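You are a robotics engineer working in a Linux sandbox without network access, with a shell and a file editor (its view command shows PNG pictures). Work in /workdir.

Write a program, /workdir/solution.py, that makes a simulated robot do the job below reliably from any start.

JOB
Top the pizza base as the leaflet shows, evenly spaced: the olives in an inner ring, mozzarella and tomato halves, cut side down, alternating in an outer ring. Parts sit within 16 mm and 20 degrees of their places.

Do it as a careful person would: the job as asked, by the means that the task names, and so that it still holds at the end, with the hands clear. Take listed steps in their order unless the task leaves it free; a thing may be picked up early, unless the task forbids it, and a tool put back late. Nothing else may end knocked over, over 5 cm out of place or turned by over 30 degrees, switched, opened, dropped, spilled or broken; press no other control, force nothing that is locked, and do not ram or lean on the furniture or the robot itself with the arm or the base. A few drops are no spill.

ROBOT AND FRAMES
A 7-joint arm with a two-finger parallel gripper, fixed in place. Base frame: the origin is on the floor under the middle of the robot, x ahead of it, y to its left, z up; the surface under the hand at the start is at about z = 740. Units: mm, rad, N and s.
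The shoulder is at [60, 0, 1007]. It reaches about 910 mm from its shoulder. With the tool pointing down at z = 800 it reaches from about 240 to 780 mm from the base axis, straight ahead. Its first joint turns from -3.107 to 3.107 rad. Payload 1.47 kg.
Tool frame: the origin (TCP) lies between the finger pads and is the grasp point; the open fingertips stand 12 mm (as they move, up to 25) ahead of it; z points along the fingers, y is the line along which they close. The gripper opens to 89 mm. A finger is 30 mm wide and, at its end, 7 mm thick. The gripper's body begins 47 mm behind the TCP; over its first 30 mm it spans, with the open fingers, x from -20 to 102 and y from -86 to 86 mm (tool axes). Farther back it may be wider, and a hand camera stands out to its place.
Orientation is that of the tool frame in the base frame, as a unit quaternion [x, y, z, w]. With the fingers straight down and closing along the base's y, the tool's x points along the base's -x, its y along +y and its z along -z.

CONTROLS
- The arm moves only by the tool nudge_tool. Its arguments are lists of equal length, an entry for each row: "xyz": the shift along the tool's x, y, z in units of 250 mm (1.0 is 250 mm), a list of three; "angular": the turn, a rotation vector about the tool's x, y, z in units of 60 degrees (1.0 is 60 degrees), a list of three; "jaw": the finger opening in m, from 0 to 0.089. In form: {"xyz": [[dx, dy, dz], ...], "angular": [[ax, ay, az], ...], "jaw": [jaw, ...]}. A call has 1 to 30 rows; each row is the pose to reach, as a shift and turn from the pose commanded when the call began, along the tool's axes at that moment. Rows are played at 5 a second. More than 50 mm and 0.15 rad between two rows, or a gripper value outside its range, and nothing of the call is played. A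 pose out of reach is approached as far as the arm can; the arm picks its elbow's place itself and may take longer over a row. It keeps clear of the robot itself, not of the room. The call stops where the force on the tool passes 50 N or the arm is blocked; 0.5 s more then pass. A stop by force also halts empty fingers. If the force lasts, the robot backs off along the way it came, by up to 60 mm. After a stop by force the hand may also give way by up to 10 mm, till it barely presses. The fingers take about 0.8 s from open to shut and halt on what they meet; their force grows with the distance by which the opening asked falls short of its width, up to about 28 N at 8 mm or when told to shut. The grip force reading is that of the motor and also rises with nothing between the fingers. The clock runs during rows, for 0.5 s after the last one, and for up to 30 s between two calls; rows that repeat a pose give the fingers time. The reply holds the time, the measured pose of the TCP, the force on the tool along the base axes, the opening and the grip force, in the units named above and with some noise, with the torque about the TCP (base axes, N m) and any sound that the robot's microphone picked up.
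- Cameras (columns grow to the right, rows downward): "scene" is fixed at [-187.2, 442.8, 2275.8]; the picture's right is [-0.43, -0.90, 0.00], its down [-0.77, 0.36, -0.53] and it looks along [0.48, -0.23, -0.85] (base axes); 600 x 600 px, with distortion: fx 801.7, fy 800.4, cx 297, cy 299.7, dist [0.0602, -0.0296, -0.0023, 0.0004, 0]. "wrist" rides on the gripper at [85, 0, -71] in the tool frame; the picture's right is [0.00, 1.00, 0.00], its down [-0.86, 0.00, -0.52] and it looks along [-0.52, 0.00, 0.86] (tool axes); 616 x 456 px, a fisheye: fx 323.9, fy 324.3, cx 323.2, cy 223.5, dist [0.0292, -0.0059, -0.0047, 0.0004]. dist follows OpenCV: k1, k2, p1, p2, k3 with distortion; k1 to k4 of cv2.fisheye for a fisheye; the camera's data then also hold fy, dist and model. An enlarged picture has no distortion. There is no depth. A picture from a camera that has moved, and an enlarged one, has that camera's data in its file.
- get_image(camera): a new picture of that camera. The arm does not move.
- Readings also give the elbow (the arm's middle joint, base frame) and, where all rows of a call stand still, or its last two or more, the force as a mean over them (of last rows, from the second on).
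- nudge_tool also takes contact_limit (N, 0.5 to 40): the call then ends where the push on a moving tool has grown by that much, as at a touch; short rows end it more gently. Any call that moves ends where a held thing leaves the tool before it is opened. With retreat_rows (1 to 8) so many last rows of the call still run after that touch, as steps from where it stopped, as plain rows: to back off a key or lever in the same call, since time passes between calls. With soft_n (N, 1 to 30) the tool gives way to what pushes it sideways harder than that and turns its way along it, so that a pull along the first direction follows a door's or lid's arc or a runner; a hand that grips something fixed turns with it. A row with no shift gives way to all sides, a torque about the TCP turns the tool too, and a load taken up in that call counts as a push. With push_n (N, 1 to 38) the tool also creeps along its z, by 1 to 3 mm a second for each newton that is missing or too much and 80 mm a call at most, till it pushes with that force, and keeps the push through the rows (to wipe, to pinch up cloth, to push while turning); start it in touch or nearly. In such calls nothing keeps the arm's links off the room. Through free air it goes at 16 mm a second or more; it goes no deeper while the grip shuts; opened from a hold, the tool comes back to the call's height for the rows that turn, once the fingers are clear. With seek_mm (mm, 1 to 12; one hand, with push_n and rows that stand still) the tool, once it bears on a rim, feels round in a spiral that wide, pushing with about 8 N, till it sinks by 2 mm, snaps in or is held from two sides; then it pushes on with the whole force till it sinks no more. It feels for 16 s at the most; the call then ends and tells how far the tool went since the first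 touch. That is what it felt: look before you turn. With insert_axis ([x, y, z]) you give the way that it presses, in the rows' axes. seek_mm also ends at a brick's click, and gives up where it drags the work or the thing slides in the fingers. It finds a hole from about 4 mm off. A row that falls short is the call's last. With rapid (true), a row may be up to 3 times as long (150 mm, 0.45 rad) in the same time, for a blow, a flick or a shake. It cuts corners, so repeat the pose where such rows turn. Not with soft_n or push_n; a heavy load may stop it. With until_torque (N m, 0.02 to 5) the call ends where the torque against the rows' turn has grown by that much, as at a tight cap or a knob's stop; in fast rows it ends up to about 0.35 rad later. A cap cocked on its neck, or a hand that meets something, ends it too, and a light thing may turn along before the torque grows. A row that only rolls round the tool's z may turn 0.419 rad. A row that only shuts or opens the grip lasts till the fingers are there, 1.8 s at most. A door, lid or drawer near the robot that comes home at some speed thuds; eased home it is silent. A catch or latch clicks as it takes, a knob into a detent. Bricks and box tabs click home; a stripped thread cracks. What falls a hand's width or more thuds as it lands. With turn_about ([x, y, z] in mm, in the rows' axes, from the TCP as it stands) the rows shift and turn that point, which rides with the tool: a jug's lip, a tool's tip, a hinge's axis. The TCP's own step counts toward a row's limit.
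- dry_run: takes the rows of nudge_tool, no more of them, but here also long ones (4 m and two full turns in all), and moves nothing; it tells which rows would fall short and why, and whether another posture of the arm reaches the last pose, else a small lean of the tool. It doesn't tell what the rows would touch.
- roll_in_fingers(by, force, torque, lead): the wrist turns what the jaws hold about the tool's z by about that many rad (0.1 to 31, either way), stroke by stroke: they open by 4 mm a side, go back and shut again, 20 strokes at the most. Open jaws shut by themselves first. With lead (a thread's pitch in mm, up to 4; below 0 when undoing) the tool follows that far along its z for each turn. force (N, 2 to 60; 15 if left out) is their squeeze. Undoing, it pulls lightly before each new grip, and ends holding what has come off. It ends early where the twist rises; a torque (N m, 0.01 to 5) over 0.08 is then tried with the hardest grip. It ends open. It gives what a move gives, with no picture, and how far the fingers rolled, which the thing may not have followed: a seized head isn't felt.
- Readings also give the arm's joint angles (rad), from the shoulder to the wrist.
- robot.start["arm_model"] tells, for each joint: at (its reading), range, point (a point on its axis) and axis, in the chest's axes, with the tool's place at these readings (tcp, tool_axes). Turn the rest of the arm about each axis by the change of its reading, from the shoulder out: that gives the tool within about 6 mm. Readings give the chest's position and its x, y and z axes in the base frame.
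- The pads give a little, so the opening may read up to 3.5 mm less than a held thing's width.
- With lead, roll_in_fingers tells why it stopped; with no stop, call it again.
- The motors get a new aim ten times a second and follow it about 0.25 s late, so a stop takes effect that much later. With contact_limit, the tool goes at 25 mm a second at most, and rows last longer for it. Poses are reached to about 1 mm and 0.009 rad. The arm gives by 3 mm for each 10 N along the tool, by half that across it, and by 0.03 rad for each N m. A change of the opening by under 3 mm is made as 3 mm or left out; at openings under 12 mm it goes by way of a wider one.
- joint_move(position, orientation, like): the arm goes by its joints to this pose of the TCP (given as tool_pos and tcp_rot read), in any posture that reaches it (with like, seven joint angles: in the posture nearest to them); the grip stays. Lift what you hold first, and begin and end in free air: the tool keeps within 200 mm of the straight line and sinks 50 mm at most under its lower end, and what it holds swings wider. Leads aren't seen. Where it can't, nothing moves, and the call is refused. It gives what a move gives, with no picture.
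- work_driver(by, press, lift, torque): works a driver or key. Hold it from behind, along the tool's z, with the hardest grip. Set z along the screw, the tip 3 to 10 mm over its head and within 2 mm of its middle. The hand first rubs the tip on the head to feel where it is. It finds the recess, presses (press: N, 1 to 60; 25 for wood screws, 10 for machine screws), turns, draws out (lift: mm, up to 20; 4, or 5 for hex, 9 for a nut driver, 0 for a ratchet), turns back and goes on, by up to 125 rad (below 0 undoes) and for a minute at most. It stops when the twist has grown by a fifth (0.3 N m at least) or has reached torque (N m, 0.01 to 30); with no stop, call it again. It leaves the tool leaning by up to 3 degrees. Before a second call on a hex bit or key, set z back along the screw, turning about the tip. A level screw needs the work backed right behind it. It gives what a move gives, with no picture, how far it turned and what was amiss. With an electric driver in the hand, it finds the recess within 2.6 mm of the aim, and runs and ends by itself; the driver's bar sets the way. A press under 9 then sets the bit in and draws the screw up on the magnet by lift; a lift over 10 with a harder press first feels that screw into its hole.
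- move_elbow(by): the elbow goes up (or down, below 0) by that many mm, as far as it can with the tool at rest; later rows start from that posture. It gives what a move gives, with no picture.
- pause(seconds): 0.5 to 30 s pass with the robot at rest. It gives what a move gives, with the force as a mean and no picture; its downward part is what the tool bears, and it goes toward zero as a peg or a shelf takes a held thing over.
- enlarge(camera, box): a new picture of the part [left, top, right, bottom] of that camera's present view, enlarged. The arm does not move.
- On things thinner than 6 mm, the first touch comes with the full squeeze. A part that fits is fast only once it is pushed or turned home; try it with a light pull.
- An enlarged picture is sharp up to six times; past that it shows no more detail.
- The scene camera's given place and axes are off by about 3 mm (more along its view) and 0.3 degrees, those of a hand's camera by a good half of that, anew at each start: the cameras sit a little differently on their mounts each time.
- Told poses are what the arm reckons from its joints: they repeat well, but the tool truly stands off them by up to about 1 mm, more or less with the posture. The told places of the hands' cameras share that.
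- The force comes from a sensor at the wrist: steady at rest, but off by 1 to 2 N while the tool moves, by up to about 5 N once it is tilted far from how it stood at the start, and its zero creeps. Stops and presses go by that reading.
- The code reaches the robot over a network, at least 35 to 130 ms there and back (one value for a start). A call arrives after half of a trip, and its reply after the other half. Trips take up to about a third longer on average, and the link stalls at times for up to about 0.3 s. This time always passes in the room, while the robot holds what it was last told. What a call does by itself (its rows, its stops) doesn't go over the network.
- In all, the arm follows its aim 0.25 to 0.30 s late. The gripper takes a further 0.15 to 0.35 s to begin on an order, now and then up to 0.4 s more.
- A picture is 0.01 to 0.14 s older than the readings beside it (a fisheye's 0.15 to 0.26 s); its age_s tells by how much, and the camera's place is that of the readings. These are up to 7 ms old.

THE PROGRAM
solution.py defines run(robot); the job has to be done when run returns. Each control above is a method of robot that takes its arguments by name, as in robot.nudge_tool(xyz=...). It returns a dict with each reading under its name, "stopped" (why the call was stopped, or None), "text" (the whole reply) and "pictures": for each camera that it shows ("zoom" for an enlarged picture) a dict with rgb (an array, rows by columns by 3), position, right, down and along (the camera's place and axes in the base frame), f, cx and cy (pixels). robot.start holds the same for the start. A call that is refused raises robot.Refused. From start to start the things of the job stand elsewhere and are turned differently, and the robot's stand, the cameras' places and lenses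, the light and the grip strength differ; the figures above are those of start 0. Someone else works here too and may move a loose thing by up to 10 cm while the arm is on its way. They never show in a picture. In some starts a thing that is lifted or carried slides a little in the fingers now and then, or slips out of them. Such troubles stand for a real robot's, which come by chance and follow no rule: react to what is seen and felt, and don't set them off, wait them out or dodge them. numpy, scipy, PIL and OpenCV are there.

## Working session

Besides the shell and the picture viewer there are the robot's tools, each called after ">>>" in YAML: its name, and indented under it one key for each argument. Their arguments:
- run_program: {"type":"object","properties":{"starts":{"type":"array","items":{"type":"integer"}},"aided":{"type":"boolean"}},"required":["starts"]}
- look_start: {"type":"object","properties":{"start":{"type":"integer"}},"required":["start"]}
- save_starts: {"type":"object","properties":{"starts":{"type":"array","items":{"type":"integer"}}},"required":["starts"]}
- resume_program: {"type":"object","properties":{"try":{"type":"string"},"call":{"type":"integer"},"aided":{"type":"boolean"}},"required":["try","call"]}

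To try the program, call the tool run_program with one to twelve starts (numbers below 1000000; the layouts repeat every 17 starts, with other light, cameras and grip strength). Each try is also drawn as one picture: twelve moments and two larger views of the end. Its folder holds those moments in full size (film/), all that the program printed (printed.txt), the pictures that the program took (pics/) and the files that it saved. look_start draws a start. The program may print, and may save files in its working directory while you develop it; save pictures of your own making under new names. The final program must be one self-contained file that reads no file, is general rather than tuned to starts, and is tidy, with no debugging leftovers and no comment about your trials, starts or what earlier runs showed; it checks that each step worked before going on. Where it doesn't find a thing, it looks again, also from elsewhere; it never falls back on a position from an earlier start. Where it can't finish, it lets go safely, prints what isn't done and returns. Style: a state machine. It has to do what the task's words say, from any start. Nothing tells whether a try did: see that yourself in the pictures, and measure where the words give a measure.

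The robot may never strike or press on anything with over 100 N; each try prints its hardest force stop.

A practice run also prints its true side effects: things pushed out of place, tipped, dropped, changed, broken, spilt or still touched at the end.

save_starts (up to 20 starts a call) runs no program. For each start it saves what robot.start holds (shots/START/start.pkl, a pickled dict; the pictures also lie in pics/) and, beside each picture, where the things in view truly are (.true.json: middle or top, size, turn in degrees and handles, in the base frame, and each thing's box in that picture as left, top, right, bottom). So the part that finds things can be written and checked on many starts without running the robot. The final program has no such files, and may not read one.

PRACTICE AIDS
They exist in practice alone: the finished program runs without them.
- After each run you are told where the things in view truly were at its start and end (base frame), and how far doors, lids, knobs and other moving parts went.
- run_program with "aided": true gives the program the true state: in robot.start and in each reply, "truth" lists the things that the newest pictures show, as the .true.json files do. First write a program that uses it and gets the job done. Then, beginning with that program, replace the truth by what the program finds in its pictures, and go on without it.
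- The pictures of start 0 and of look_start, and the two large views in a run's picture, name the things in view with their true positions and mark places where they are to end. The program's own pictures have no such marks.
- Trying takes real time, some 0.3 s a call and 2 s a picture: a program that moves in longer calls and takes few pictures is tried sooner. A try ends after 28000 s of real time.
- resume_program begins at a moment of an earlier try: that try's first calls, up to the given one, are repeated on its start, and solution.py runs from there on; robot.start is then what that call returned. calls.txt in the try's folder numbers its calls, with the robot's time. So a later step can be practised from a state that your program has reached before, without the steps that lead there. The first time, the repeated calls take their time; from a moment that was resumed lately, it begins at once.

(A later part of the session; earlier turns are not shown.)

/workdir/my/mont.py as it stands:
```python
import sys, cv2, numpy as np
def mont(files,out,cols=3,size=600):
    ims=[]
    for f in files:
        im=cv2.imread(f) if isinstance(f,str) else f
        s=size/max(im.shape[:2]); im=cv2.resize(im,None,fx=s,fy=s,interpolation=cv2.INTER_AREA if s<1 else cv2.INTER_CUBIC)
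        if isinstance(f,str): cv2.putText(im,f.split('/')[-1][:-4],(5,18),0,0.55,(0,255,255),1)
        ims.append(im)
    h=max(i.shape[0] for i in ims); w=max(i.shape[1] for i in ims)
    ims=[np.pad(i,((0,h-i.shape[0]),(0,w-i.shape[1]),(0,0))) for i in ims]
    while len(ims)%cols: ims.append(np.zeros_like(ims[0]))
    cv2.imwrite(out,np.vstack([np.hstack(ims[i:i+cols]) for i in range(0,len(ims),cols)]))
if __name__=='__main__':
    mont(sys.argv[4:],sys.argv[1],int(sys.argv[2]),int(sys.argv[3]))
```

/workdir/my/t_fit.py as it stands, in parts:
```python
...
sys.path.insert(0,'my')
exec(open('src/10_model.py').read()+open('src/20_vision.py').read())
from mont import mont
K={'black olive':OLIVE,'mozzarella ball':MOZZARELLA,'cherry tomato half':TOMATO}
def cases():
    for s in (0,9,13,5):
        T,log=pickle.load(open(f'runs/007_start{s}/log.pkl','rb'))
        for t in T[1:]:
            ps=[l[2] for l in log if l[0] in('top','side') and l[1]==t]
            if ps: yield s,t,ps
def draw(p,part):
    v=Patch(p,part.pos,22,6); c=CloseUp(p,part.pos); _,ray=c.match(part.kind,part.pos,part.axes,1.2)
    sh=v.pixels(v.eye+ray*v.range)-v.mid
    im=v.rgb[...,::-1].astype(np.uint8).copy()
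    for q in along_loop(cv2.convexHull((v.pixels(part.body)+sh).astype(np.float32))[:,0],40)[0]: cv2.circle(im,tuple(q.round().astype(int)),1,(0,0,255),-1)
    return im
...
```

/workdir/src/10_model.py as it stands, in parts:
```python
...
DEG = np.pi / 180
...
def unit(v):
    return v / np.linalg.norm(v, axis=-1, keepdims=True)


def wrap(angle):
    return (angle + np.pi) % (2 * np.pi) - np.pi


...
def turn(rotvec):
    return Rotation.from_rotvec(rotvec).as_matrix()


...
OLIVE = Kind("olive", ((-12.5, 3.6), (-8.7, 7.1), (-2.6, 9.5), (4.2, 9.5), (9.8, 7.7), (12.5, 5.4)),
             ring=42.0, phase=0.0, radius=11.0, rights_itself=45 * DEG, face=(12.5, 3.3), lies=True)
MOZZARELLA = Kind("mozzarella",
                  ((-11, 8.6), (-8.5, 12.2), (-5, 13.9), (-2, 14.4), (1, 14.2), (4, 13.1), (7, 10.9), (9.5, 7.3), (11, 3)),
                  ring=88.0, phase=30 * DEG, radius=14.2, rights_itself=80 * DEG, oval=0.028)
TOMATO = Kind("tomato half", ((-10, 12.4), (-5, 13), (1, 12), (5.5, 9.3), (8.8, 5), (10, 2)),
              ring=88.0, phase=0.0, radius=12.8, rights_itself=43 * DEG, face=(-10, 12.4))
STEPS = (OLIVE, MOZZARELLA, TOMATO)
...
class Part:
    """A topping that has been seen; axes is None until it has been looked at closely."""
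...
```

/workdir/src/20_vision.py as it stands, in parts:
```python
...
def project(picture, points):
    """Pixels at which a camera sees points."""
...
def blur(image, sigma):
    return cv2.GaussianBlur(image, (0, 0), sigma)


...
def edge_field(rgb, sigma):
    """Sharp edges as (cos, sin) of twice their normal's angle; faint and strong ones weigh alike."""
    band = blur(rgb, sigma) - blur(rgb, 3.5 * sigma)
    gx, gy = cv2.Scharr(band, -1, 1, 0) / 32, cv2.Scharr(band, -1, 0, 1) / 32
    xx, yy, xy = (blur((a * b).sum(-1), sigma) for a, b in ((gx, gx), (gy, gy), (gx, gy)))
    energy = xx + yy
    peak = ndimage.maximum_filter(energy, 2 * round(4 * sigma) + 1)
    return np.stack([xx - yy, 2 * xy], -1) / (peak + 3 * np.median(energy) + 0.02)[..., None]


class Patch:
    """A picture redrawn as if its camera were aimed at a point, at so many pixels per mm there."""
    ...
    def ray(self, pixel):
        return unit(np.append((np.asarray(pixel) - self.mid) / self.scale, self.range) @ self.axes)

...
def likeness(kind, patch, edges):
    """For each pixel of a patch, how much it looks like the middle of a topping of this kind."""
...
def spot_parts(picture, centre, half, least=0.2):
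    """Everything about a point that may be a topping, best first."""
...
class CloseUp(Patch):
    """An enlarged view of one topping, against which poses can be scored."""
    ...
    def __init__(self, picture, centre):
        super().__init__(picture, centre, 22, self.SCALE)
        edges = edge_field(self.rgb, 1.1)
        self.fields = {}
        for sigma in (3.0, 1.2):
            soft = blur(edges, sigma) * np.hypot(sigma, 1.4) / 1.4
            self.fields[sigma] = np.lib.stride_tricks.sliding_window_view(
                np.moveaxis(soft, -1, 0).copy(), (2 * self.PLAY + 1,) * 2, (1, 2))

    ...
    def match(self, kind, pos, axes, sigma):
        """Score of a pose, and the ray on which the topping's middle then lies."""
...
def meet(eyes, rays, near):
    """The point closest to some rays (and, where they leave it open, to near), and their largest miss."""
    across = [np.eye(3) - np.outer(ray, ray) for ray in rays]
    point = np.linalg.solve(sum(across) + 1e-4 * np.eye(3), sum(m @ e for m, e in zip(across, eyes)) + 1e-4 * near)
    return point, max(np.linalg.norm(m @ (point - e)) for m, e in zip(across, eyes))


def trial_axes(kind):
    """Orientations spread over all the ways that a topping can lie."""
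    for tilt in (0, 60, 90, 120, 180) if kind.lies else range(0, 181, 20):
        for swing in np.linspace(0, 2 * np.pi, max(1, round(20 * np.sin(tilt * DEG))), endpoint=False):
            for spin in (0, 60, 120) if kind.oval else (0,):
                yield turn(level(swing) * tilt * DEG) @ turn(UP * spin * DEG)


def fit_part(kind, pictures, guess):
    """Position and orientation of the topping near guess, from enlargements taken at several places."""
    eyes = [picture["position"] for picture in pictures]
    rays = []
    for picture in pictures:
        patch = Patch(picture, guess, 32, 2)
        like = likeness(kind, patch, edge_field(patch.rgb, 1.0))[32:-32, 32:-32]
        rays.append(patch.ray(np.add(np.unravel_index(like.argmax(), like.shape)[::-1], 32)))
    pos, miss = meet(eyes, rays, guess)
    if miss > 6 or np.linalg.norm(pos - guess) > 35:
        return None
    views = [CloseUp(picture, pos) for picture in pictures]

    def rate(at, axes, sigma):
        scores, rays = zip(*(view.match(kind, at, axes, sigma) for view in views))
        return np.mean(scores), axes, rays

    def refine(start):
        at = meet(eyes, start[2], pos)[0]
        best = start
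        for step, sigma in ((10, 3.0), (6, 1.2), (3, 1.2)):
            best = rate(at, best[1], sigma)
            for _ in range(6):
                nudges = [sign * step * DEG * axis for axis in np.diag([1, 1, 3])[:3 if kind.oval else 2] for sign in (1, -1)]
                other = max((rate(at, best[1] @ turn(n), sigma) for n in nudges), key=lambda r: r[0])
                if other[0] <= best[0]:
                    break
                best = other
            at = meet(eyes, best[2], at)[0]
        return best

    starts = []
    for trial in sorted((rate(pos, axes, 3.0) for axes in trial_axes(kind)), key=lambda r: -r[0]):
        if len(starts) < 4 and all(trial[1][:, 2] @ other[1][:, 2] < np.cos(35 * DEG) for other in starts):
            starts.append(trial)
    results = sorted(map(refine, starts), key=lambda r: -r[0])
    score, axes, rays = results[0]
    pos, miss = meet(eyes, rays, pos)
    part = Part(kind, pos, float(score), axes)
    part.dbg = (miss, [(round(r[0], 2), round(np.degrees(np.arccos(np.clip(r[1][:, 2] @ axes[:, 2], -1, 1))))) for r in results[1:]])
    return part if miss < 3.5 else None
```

View /workdir/my/a.png

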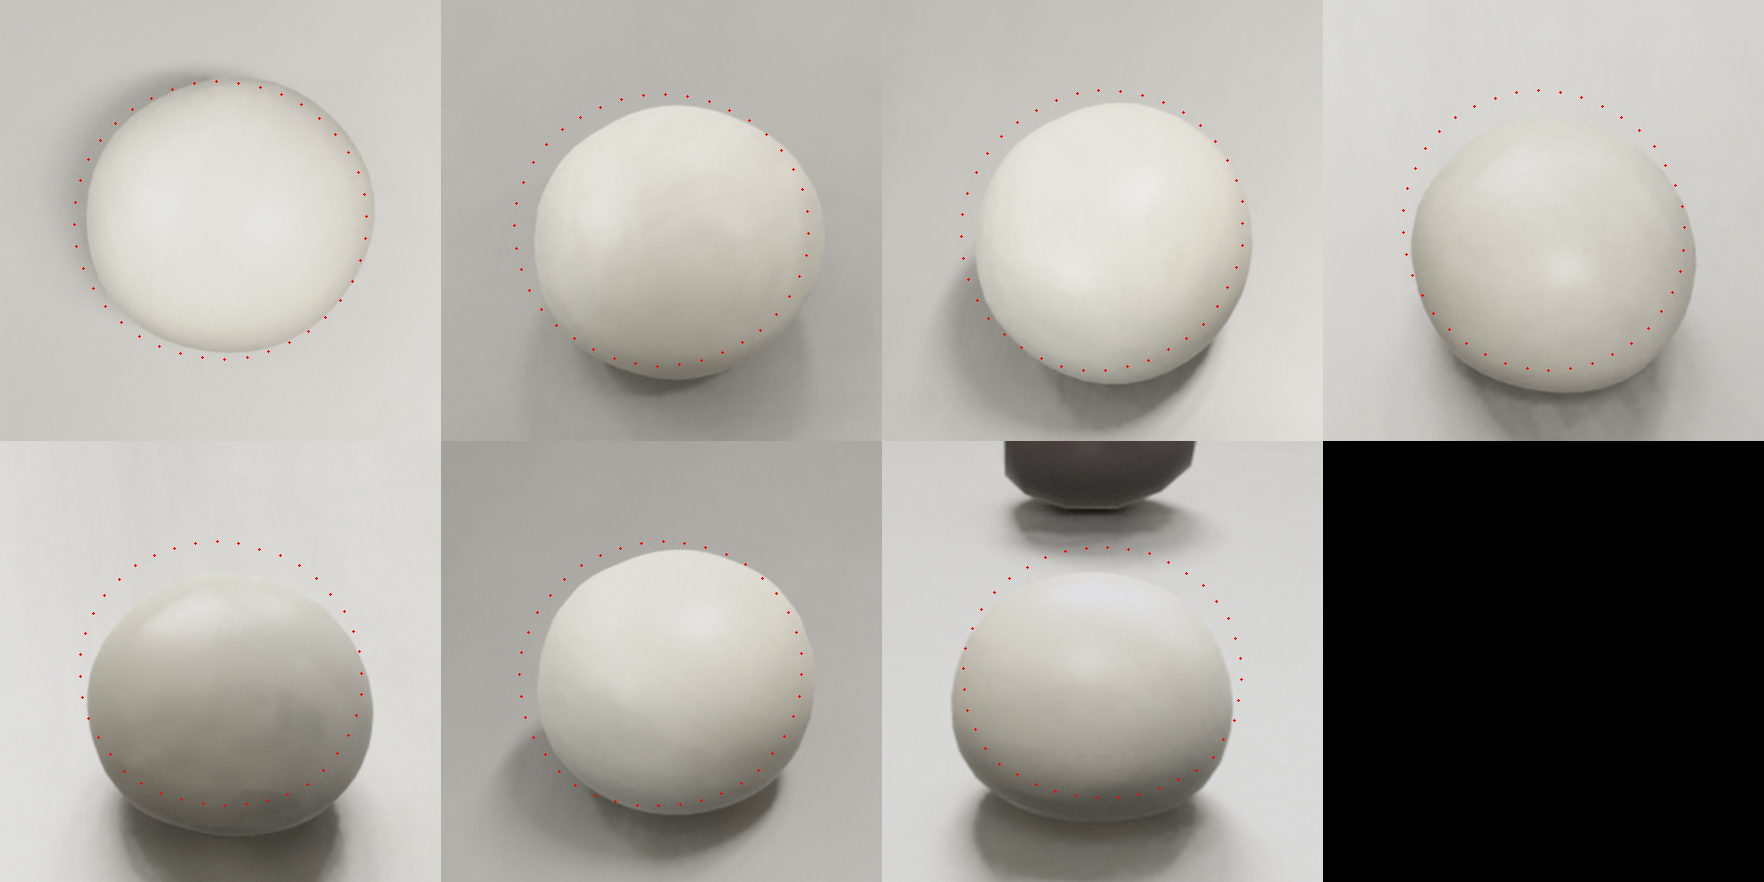

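```bash
cd /workdir; python3 - <<'E'
s=open('src/10_model.py').read()
s=s.replace("((-10, 12.4), (-5, 13), (1, 12), (5.5, 9.3), (8.8, 5), (10, 2))","((-10, 12.5), (-5.4, 13.1), (-0.6, 13), (5.1, 11.1), (9, 7.2), (10, 2.7))")
s=s.replace("radius=12.8, rights_itself=43 * DEG, face=(-10, 12.4)","radius=13.0, rights_itself=43 * DEG, face=(-10, 12.5)")
open('src/10_model.py','w').write(s)
E
cat > my/t_fit2.py <<'E'
import sys; sys.path.insert(0,'my')
from t_fit import *
ims=[]
for s,t,ps in cases():
    k=K[t['name']]
    if k is not TOMATO: continue
    g=np.array(t['centre']); g[2]=766
    part=fit_part(k,ps,g)
    if part is None: print(s,k.name,'NONE'); continue
    print(s,k.name[:5],np.round(part.pos-t['centre'],1),'sc %.2f lean %.0f/%d dyaw %.0f'%(part.score,part.lean/DEG,t['tilt'],wrap(part.yaw-t['yaw']*DEG)/DEG),'miss %.1f'%part.dbg[0],[(float(a),b) for a,b in part.dbg[1]])
    ims+=[draw(p,part) for p in ps]
mont(ims,'my/a.png',9,200)
E
python3 my/t_fit2.py
```

```text
0 tomat [ 2.  -0.1 -3.1] sc 0.55 lean 44/0 dyaw 93 miss 0.9 [(0.55, 159), (0.53, 137), (0.52, 70)]
0 tomat [0.2 1.1 1. ] sc 0.57 lean 45/46 dyaw -45 miss 0.8 [(0.51, 81), (0.49, 56), (0.45, 121)]
0 tomat [-2.4  1.2 -6.3] sc 0.58 lean 155/0 dyaw -26 miss 0.3 [(0.57, 162), (0.55, 7), (0.54, 144)]
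9 tomat [-0.9  0.9 -7.5] sc 0.57 lean 157/0 dyaw 70 miss 0.5 [(0.56, 2), (0.54, 149), (0.52, 145)]
9 tomat [ 0.8 -0.9  0.5] sc 0.66 lean 113/110 dyaw 119 miss 1.0 [(0.51, 124), (0.5, 114), (0.45, 67)]
9 tomat [ 1.6 -0.6 -1. ] sc 0.57 lean 38/39 dyaw -98 miss 0.6 [(0.51, 88), (0.47, 119), (0.45, 121)]
13 tomat [-0.7 -0.6 -1. ] sc 0.73 lean 10/0 dyaw -169 miss 1.1 [(0.73, 4), (0.63, 162), (0.55, 68)]
13 tomat [-0.2 -0.5 -0.7] sc 0.80 lean 4/0 dyaw -52 miss 0.8 [(0.8, 3), (0.68, 170), (0.58, 62)]
13 tomat [-0.6 -1.  -1. ] sc 0.75 lean 37/36 dyaw -94 miss 0.8 [(0.63, 69), (0.63, 74), (0.51, 122)]
5 tomat [0.4 0.2 1.5] sc 0.64 lean 140/135 dyaw 129 miss 0.6 [(0.62, 2), (0.56, 127), (0.54, 142)]
5 tomat [-2.3  1.7 -7.7] sc 0.55 lean 157/0 dyaw -89 miss 0.6 [(0.51, 159), (0.51, 155), (0.49, 40)]
5 tomat [-0.1  1.9 -0.2] sc 0.56 lean 21/0 dyaw -43 miss 0.3 [(0.54, 152), (0.54, 150), (0.51, 55)]
```

View /workdir/my/a.png

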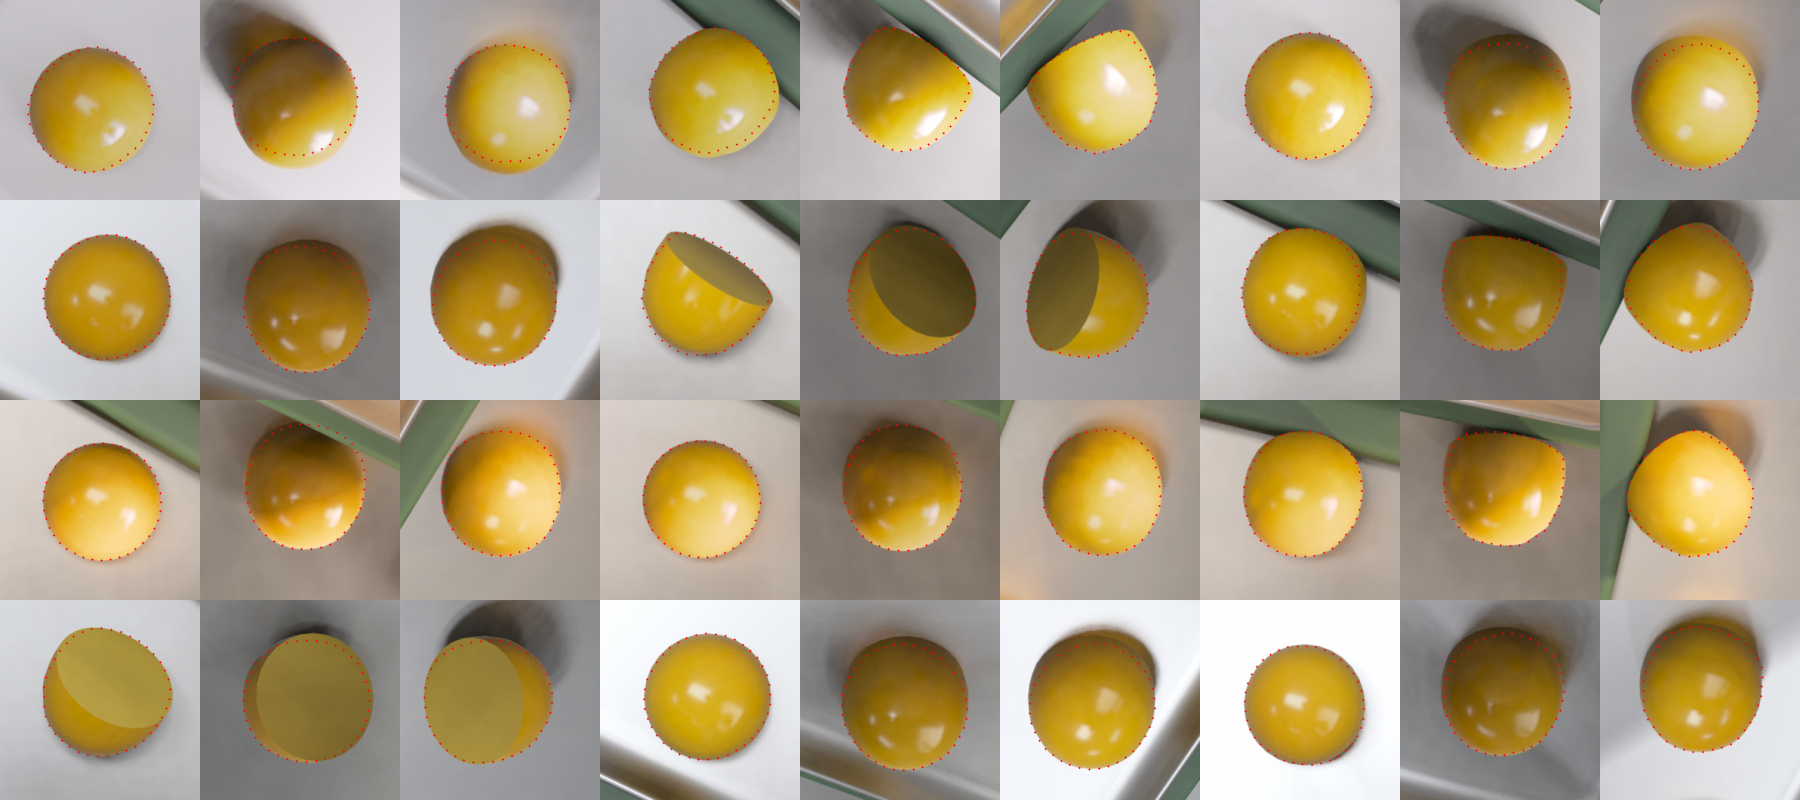

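```bash
cd /workdir; cat > my/t_fit3.py <<'E'
import sys; sys.path.insert(0,'my')
from t_fit import *
ims=[]
for i,(s,t,ps) in enumerate([c for c in cases() if K[c[1]['name']] is TOMATO]):
    if i not in (0,2,3,10): continue
    print(t)
    g=np.array(t['centre'],float)
    for p in ps[1:]:
        v=Patch(p,g,22,6)
        part=Part(TOMATO,g,0,np.eye(3))
        ims.append(draw(p,part))
        e=edge_field(v.rgb,1.1); ims.append(cv2.cvtColor((np.linalg.norm(e,axis=2)*255).astype(np.uint8),cv2.COLOR_GRAY2BGR))
        e=edge_field(100*np.log(v.rgb+12),1.4); ims.append(cv2.cvtColor((np.linalg.norm(e,axis=2)*255).astype(np.uint8),cv2.COLOR_GRAY2BGR))
mont(ims,'my/a.png',6,290)
E
python3 my/t_fit3.py; python3 - <<'E'
import json,glob
for s in range(17):
    f=glob.glob(f'/workdir/shots/{s}/**/*scene*.true.json',recursive=True)[0]
    T=json.load(open(f)); T=T if isinstance(T,list) else T.get('things',T)
    print(s,{(t['name'][:6],tuple(t['size'])) for t in T if t.get('tilt',0)<3})
E
```

```text
{'name': 'cherry tomato half', 'centre': [549.0, 370.0, 768.0], 'size': [28.0, 26.0, 20.0], 'yaw': -90.0, 'tilt': 0, 'foot_top_z': [758.0, 778.0]}
{'name': 'cherry tomato half', 'centre': [465.0, 268.0, 750.0], 'size': [28.0, 26.0, 20.0], 'yaw': 161.0, 'tilt': 0, 'foot_top_z': [740.0, 760.0]}
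{'name': 'cherry tomato half', 'centre': [493.0, 204.0, 768.0], 'size': [28.0, 26.0, 20.0], 'yaw': -71.0, 'tilt': 0, 'foot_top_z': [758.0, 778.0]}
{'name': 'cherry tomato half', 'centre': [483.0, 205.0, 768.0], 'size': [28.0, 26.0, 20.0], 'yaw': -118.0, 'tilt': 0, 'foot_top_z': [758.0, 778.0]}
0 {('mozzar', (30.0, 28.0, 22.0)), ('cherry', (28.0, 26.0, 20.0)), ('black ', (25.0, 19.0, 19.0)), ('pizza ', (264.0, 264.0, 14.0))}
1 {('mozzar', (30.0, 28.0, 22.0)), ('cherry', (28.0, 26.0, 20.0)), ('black ', (25.0, 19.0, 19.0)), ('pizza ', (264.0, 264.0, 14.0))}
2 {('mozzar', (30.0, 28.0, 22.0)), ('cherry', (28.0, 26.0, 20.0)), ('black ', (25.0, 19.0, 19.0)), ('pizza ', (264.0, 264.0, 14.0))}
3 {('mozzar', (30.0, 28.0, 22.0)), ('cherry', (28.0, 26.0, 20.0)), ('black ', (25.0, 19.0, 19.0)), ('pizza ', (264.0, 264.0, 14.0))}
4 {('mozzar', (30.0, 28.0, 22.0)), ('cherry', (28.0, 26.0, 20.0)), ('black ', (25.0, 19.0, 19.0)), ('pizza ', (264.0, 264.0, 14.0))}
5 {('mozzar', (30.0, 28.0, 22.0)), ('cherry', (28.0, 26.0, 20.0)), ('black ', (25.0, 19.0, 19.0)), ('pizza ', (264.0, 264.0, 14.0))}
6 {('mozzar', (30.0, 28.0, 22.0)), ('cherry', (28.0, 26.0, 20.0)), ('black ', (25.0, 19.0, 19.0)), ('pizza ', (264.0, 264.0, 14.0))}
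7 {('mozzar', (30.0, 28.0, 22.0)), ('cherry', (28.0, 26.0, 20.0)), ('black ', (25.0, 19.0, 19.0)), ('pizza ', (264.0, 264.0, 14.0))}
8 {('mozzar', (30.0, 28.0, 22.0)), ('cherry', (28.0, 26.0, 20.0)), ('black ', (25.0, 19.0, 19.0)), ('pizza ', (264.0, 264.0, 14.0))}
9 {('mozzar', (30.0, 28.0, 22.0)), ('cherry', (28.0, 26.0, 20.0)), ('black ', (25.0, 19.0, 19.0)), ('pizza ', (264.0, 264.0, 14.0))}
10 {('mozzar', (30.0, 28.0, 22.0)), ('cherry', (28.0, 26.0, 20.0)), ('black ', (25.0, 19.0, 19.0)), ('pizza ', (264.0, 264.0, 14.0))}
11 {('mozzar', (30.0, 28.0, 22.0)), ('cherry', (28.0, 26.0, 20.0)), ('black ', (25.0, 19.0, 19.0)), ('pizza ', (264.0, 264.0, 14.0))}
12 {('mozzar', (30.0, 28.0, 22.0)), ('cherry', (28.0, 26.0, 20.0)), ('black ', (25.0, 19.0, 19.0)), ('pizza ', (264.0, 264.0, 14.0))}
13 {('mozzar', (30.0, 28.0, 22.0)), ('cherry', (28.0, 26.0, 20.0)), ('black ', (25.0, 19.0, 19.0)), ('pizza ', (264.0, 264.0, 14.0))}
14 {('mozzar', (30.0, 28.0, 22.0)), ('cherry', (28.0, 26.0, 20.0)), ('black ', (25.0, 19.0, 19.0)), ('pizza ', (264.0, 264.0, 14.0))}
15 {('mozzar', (30.0, 28.0, 22.0)), ('cherry', (28.0, 26.0, 20.0)), ('black ', (25.0, 19.0, 19.0)), ('pizza ', (264.0, 264.0, 14.0))}
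16 {('mozzar', (30.0, 28.0, 22.0)), ('cherry', (28.0, 26.0, 20.0)), ('black ', (25.0, 19.0, 19.0)), ('pizza ', (264.0, 264.0, 14.0))}
```

View /workdir/my/a.png

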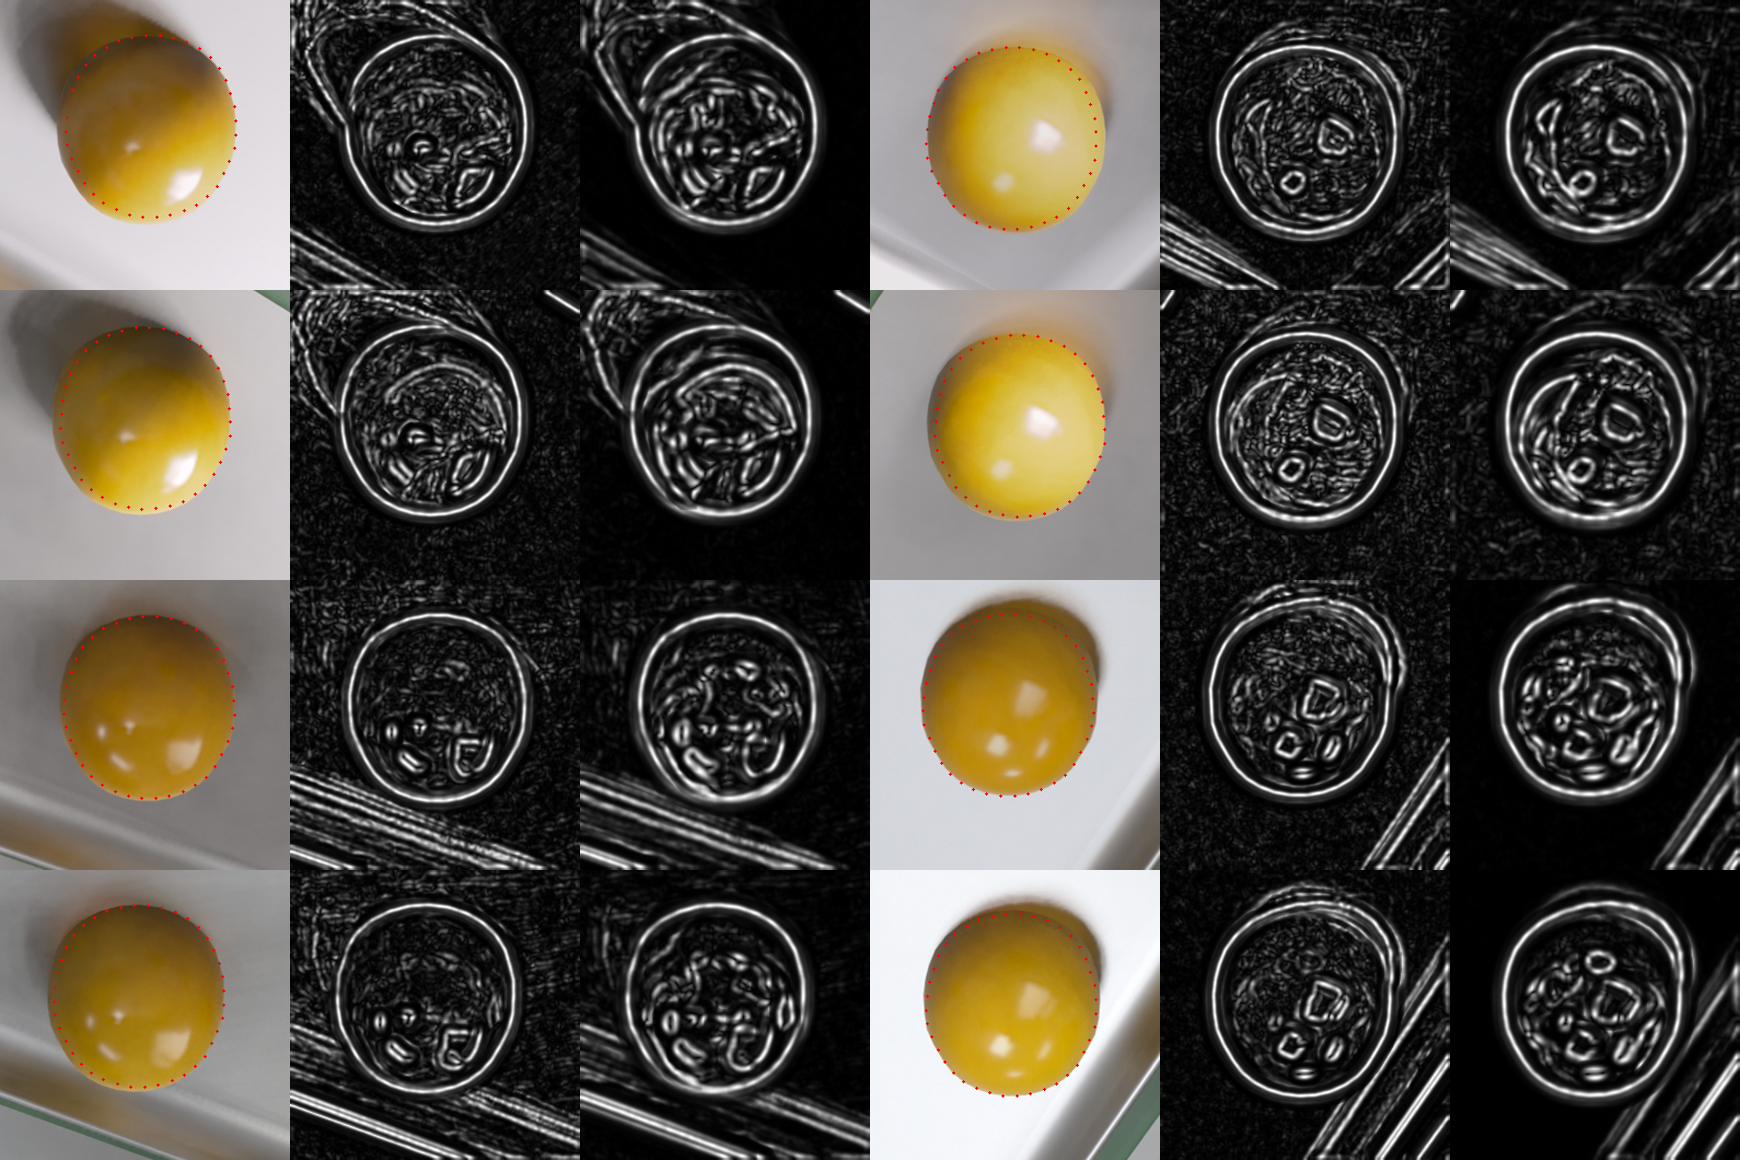

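```bash
cd /workdir; python3 - <<'E'
s=open('src/20_vision.py').read()
s=s.replace("""    band = blur(rgb, sigma) - blur(rgb, 3.5 * sigma)
""","""    bright = 100 * np.log(rgb + 12)
    band = blur(bright, sigma) - blur(bright, 3.5 * sigma)
""")
s=s.replace("edges = edge_field(self.rgb, 1.1)","edges = edge_field(self.rgb, 1.3)")
old=s[s.index("def fit_part"):]
new='''def fit_part(kind, pictures, guess):
    """Position and orientation of the topping near guess, from enlargements taken at several places."""
    eyes = [picture["position"] for picture in pictures]
    rays = []
    for picture in pictures:
        patch = Patch(picture, guess, 32, 2)
        like = likeness(kind, patch, edge_field(patch.rgb, 1.0))[32:-32, 32:-32]
        rays.append(patch.ray(np.add(np.unravel_index(like.argmax(), like.shape)[::-1], 32)))
    pos, miss = meet(eyes, rays, guess)
    if miss > 6 or np.linalg.norm(pos - guess) > 35:
        return None
    views = [CloseUp(picture, pos) for picture in pictures]

    def rate(at, frame, sigma):
        scores, rays = zip(*(view.match(kind, at, frame, sigma) for view in views))
        return np.mean(scores), frame, rays

    def refine(start):
        at = meet(eyes, start[2], pos)[0]
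        best = start
        for step, sigma in ((10, 3.0), (6, 1.2), (3, 1.2)):
            changes = [turn(sign * step * DEG * axis) for axis in np.diag([1, 1, 3])[:3 if kind.oval else 2] for sign in (1, -1)]
            changes += [np.eye(3) * (1 + sign * step / 500) for sign in (1, -1)]
            best = rate(at, best[1], sigma)
            for _ in range(8):
                other = max((rate(at, best[1] @ change, sigma) for change in changes), key=lambda r: r[0])
                if other[0] <= best[0] or abs(np.linalg.norm(other[1][0]) - 1.01) > 0.07:
                    break
                best = other
            at = meet(eyes, best[2], at)[0]
        return best

    starts = []
    for trial in sorted((rate(pos, 1.015 * axes, 3.0) for axes in trial_axes(kind)), key=lambda r: -r[0]):
        if len(starts) < 5 and all(unit(trial[1][:, 2]) @ unit(other[1][:, 2]) < np.cos(35 * DEG) for other in starts):
            starts.append(trial)
    results = sorted(map(refine, starts), key=lambda r: -r[0])
    score, frame, rays = results[0]
    pos, miss = meet(eyes, rays, pos)
    axes = unit(frame)
    part = Part(kind, pos, float(score), axes)
    part.dbg = (miss, [(round(r[0], 2), round(np.degrees(np.arccos(np.clip(unit(r[1][:, 2]) @ axes[:, 2], -1, 1))))) for r in results[1:]], np.linalg.norm(frame[0]))
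    return part if miss < 3.5 else None
'''
s=s.replace(old,new)
open('src/20_vision.py','w').write(s)
s=open('my/t_fit.py').read().replace("'miss %.1f'%part.dbg[0]","'miss %.1f size %.3f'%(part.dbg[0],part.dbg[2])")
open('my/t_fit.py','w').write(s)
E
python3 my/t_fit.py
```

```text
0 olive [-0.3  0.1  2.5] sc 0.85 lean 0/0 dyaw 0 miss 0.4 size 1.021 [(0.82, 3), (0.64, 177), (0.63, 176), (0.62, 17)] 0.4s
0 olive [-0.9  0.2  1.8] sc 0.81 lean 0/0 dyaw 0 miss 0.6 size 1.027 [(0.72, 8), (0.69, 11), (0.6, 174), (0.48, 153)] 0.3s
0 olive [-0.2  0.7  1.9] sc 0.83 lean 2/0 dyaw -1 miss 0.5 size 1.027 [(0.82, 1), (0.82, 1), (0.64, 179), (0.63, 177)] 0.4s
0 mozza [-0.7  0.3  2.2] sc 0.75 lean 4/0 dyaw -160 miss 0.1 size 1.015 [(0.75, 170), (0.74, 6), (0.74, 168), (0.73, 32)] 0.6s
0 mozza [-0.7  0.5 -0.8] sc 0.80 lean 180/0 dyaw -164 miss 0.5 size 1.015 [(0.8, 1), (0.8, 177), (0.79, 174), (0.79, 175)] 0.5s
0 mozza [-2.2  0.  -1.2] sc 0.81 lean 149/0 dyaw 18 miss 0.1 size 1.027 [(0.8, 167), (0.8, 13), (0.8, 12), (0.79, 172)] 0.4s
0 tomat [-0.5  0.4  0.5] sc 0.82 lean 6/0 dyaw 89 miss 0.9 size 1.035 [(0.73, 168), (0.73, 169), (0.61, 69), (0.6, 65)] 0.4s
0 tomat [0.2 0.8 0.8] sc 0.74 lean 49/46 dyaw -44 miss 0.9 size 1.029 [(0.54, 87), (0.53, 27), (0.5, 59), (0.49, 119)] 0.4s
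0 tomat [-0.8  0.5 -0. ] sc 0.86 lean 6/0 dyaw -160 miss 0.3 size 1.035 [(0.78, 171), (0.77, 173), (0.61, 40), (0.61, 57)] 0.4s
9 olive [ 1.  -1.5  1.4] sc 0.84 lean 0/0 dyaw 0 miss 0.8 size 1.021 [(0.84, 0), (0.83, 2), (0.82, 2), (0.63, 176)] 0.4s
9 olive [ 0.1 -1.3 -0. ] sc 0.81 lean 0/0 dyaw 0 miss 0.8 size 1.021 [(0.77, 4), (0.61, 176), (0.6, 174), (0.47, 107)] 0.3s
9 olive [ 0.5 -0.4 -0.8] sc 0.84 lean 2/0 dyaw -1 miss 1.0 size 1.027 [(0.83, 2), (0.83, 1), (0.64, 178), (0.64, 177)] 0.4s
9 mozza [ 0.4 -0.  -2.5] sc 0.81 lean 176/0 dyaw 12 miss 1.1 size 1.015 [(0.8, 4), (0.8, 172), (0.8, 175), (0.8, 172)] 0.6s
9 mozza [ 0.6 -0.9 -3.3] sc 0.81 lean 180/0 dyaw -164 miss 0.6 size 1.021 [(0.8, 4), (0.8, 175), (0.79, 173), (0.79, 174)] 0.5s
9 mozza [-0.4 -0.1 -1.8] sc 0.76 lean 172/0 dyaw 14 miss 0.6 size 1.009 [(0.76, 17), (0.75, 19), (0.73, 160), (0.73, 155)] 0.4s
9 tomat [ 0.4 -0.3 -1.4] sc 0.84 lean 3/0 dyaw 71 miss 0.7 size 1.037 [(0.84, 0), (0.73, 173), (0.66, 68), (0.64, 152)] 0.4s
9 tomat [ 1.3 -0.9  0.1] sc 0.67 lean 116/110 dyaw 117 miss 0.8 size 1.021 [(0.54, 128), (0.54, 130), (0.53, 118), (0.52, 64)] 0.3s
9 tomat [ 1.5 -0.9 -1.6] sc 0.78 lean 43/39 dyaw -98 miss 0.6 size 1.035 [(0.6, 82), (0.6, 86), (0.59, 119), (0.59, 117)] 0.5s
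13 olive [-1.5 -0.3 -0.4] sc 0.83 lean 0/0 dyaw -0 miss 0.9 size 1.001 [(0.82, 0), (0.81, 2), (0.63, 179), (0.62, 179)] 0.4s
13 olive [-1.4 -0.5  1.9] sc 0.82 lean 0/0 dyaw 0 miss 1.0 size 0.987 [(0.82, 1), (0.63, 178), (0.62, 174), (0.45, 90)] 0.4s
13 olive [-0.8 -0.1  1. ] sc 0.83 lean 2/0 dyaw -1 miss 1.5 size 0.992 [(0.82, 1), (0.81, 1), (0.63, 178), (0.63, 177)] 0.4s
13 mozza [-0.8 -0.   0.1] sc 0.82 lean 7/0 dyaw -159 miss 1.2 size 0.989 [(0.82, 2), (0.82, 3), (0.82, 172), (0.81, 177)] 0.6s
13 mozza [-0.5  0.3 -0.4] sc 0.80 lean 6/0 dyaw 16 miss 1.4 size 0.995 [(0.8, 178), (0.8, 1), (0.8, 3), (0.8, 1)] 0.6s
13 mozza [-0.  -0.5 -0.6] sc 0.82 lean 24/0 dyaw -158 miss 0.2 size 0.995 [(0.82, 13), (0.81, 166), (0.81, 171), (0.76, 32)] 0.4s
13 tomat [-0.6 -1.  -1.3] sc 0.78 lean 4/0 dyaw -169 miss 1.1 size 1.009 [(0.78, 3), (0.69, 174), (0.62, 65), (0.58, 57)] 0.3s
13 tomat [-0.2 -0.8 -0.8] sc 0.86 lean 4/0 dyaw -51 miss 0.8 size 1.009 [(0.77, 173), (0.64, 70), (0.63, 62), (0.62, 36)] 0.3s
13 tomat [-0.7 -1.1 -1.2] sc 0.78 lean 40/36 dyaw -94 miss 0.7 size 1.003 [(0.66, 76), (0.66, 78), (0.62, 120), (0.59, 82)] 0.3s
5 olive [0.6 0.5 0.5] sc 0.86 lean 1/0 dyaw 0 miss 0.8 size 1.027 [(0.85, 1), (0.85, 1), (0.84, 3), (0.64, 180)] 0.4s
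5 olive [0.6 0.7 1. ] sc 0.82 lean 0/0 dyaw 0 miss 0.4 size 1.021 [(0.81, 1), (0.62, 174), (0.6, 174), (0.47, 102)] 0.4s
5 olive [1.4 1.6 0.5] sc 0.84 lean 2/0 dyaw -1 miss 0.7 size 1.021 [(0.83, 1), (0.82, 1), (0.63, 177), (0.63, 177)] 0.4s
5 mozza [0.1 0.3 2. ] sc 0.79 lean 8/0 dyaw -159 miss 0.7 size 1.001 [(0.79, 2), (0.79, 176), (0.78, 175), (0.78, 7)] 0.6s
5 mozza [-0.2  1.1 -1.7] sc 0.81 lean 180/0 dyaw -164 miss 0.5 size 1.009 [(0.81, 2), (0.8, 174), (0.8, 175), (0.8, 174)] 0.6s
5 mozza [-0.6  1.5  0.8] sc 0.81 lean 11/0 dyaw -165 miss 0.1 size 1.009 [(0.8, 176), (0.8, 173), (0.8, 168), (0.79, 20)] 0.4s
5 tomat [ 0.7 -0.   0.7] sc 0.75 lean 140/135 dyaw 129 miss 0.4 size 1.035 [(0.63, 131), (0.62, 161), (0.6, 127), (0.6, 51)] 0.3s
5 tomat [-0.6  1.1 -1.4] sc 0.85 lean 4/0 dyaw 117 miss 0.7 size 1.037 [(0.72, 172), (0.72, 173), (0.62, 69), (0.58, 50)] 0.4s
5 tomat [-0.6  1.  -0.9] sc 0.82 lean 4/0 dyaw -46 miss 0.5 size 1.037 [(0.72, 169), (0.72, 169), (0.64, 68), (0.57, 58)] 0.4s
```

```bash
cd /workdir; cat > my/t_spot.py <<'E'
import sys; sys.path.insert(0,'my')
from t_fit import *
ims=[]
for s in (0,9,13,5):
    T,log=pickle.load(open(f'runs/007_start{s}/log.pkl','rb'))
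    for tag,t,p in log:
        if tag!='tile': continue
        ray=np.array([(300-p['cx'])/p['f'],(300-p['cy'])/p['f'],1])@np.array([p['right'],p['down'],p['along']])
        c=p['position']+ray*(766-p['position'][2])/ray[2]
        t0=time.time(); F=spot_parts(p,c,220,0.15)
        im=p['rgb'][...,::-1].copy()
        for f in F:
            q=project(p,f.pos); col={OLIVE:(255,0,0),MOZZARELLA:(0,160,0),TOMATO:(0,0,255)}[f.kind]
            cv2.circle(im,tuple(q.round().astype(int)),22,col,1); cv2.putText(im,'%d'%(f.score*100),tuple((q+[18,-12]).round().astype(int)),0,0.6,col,2)
        ims.append(im)
print(time.time()-t0, p['f'], p['rgb'].shape)
mont(ims,'my/a.png',4,480)
E
python3 my/t_spot.py
```

```text
0.4291551113128662 2144.3 (616, 616, 3)
```

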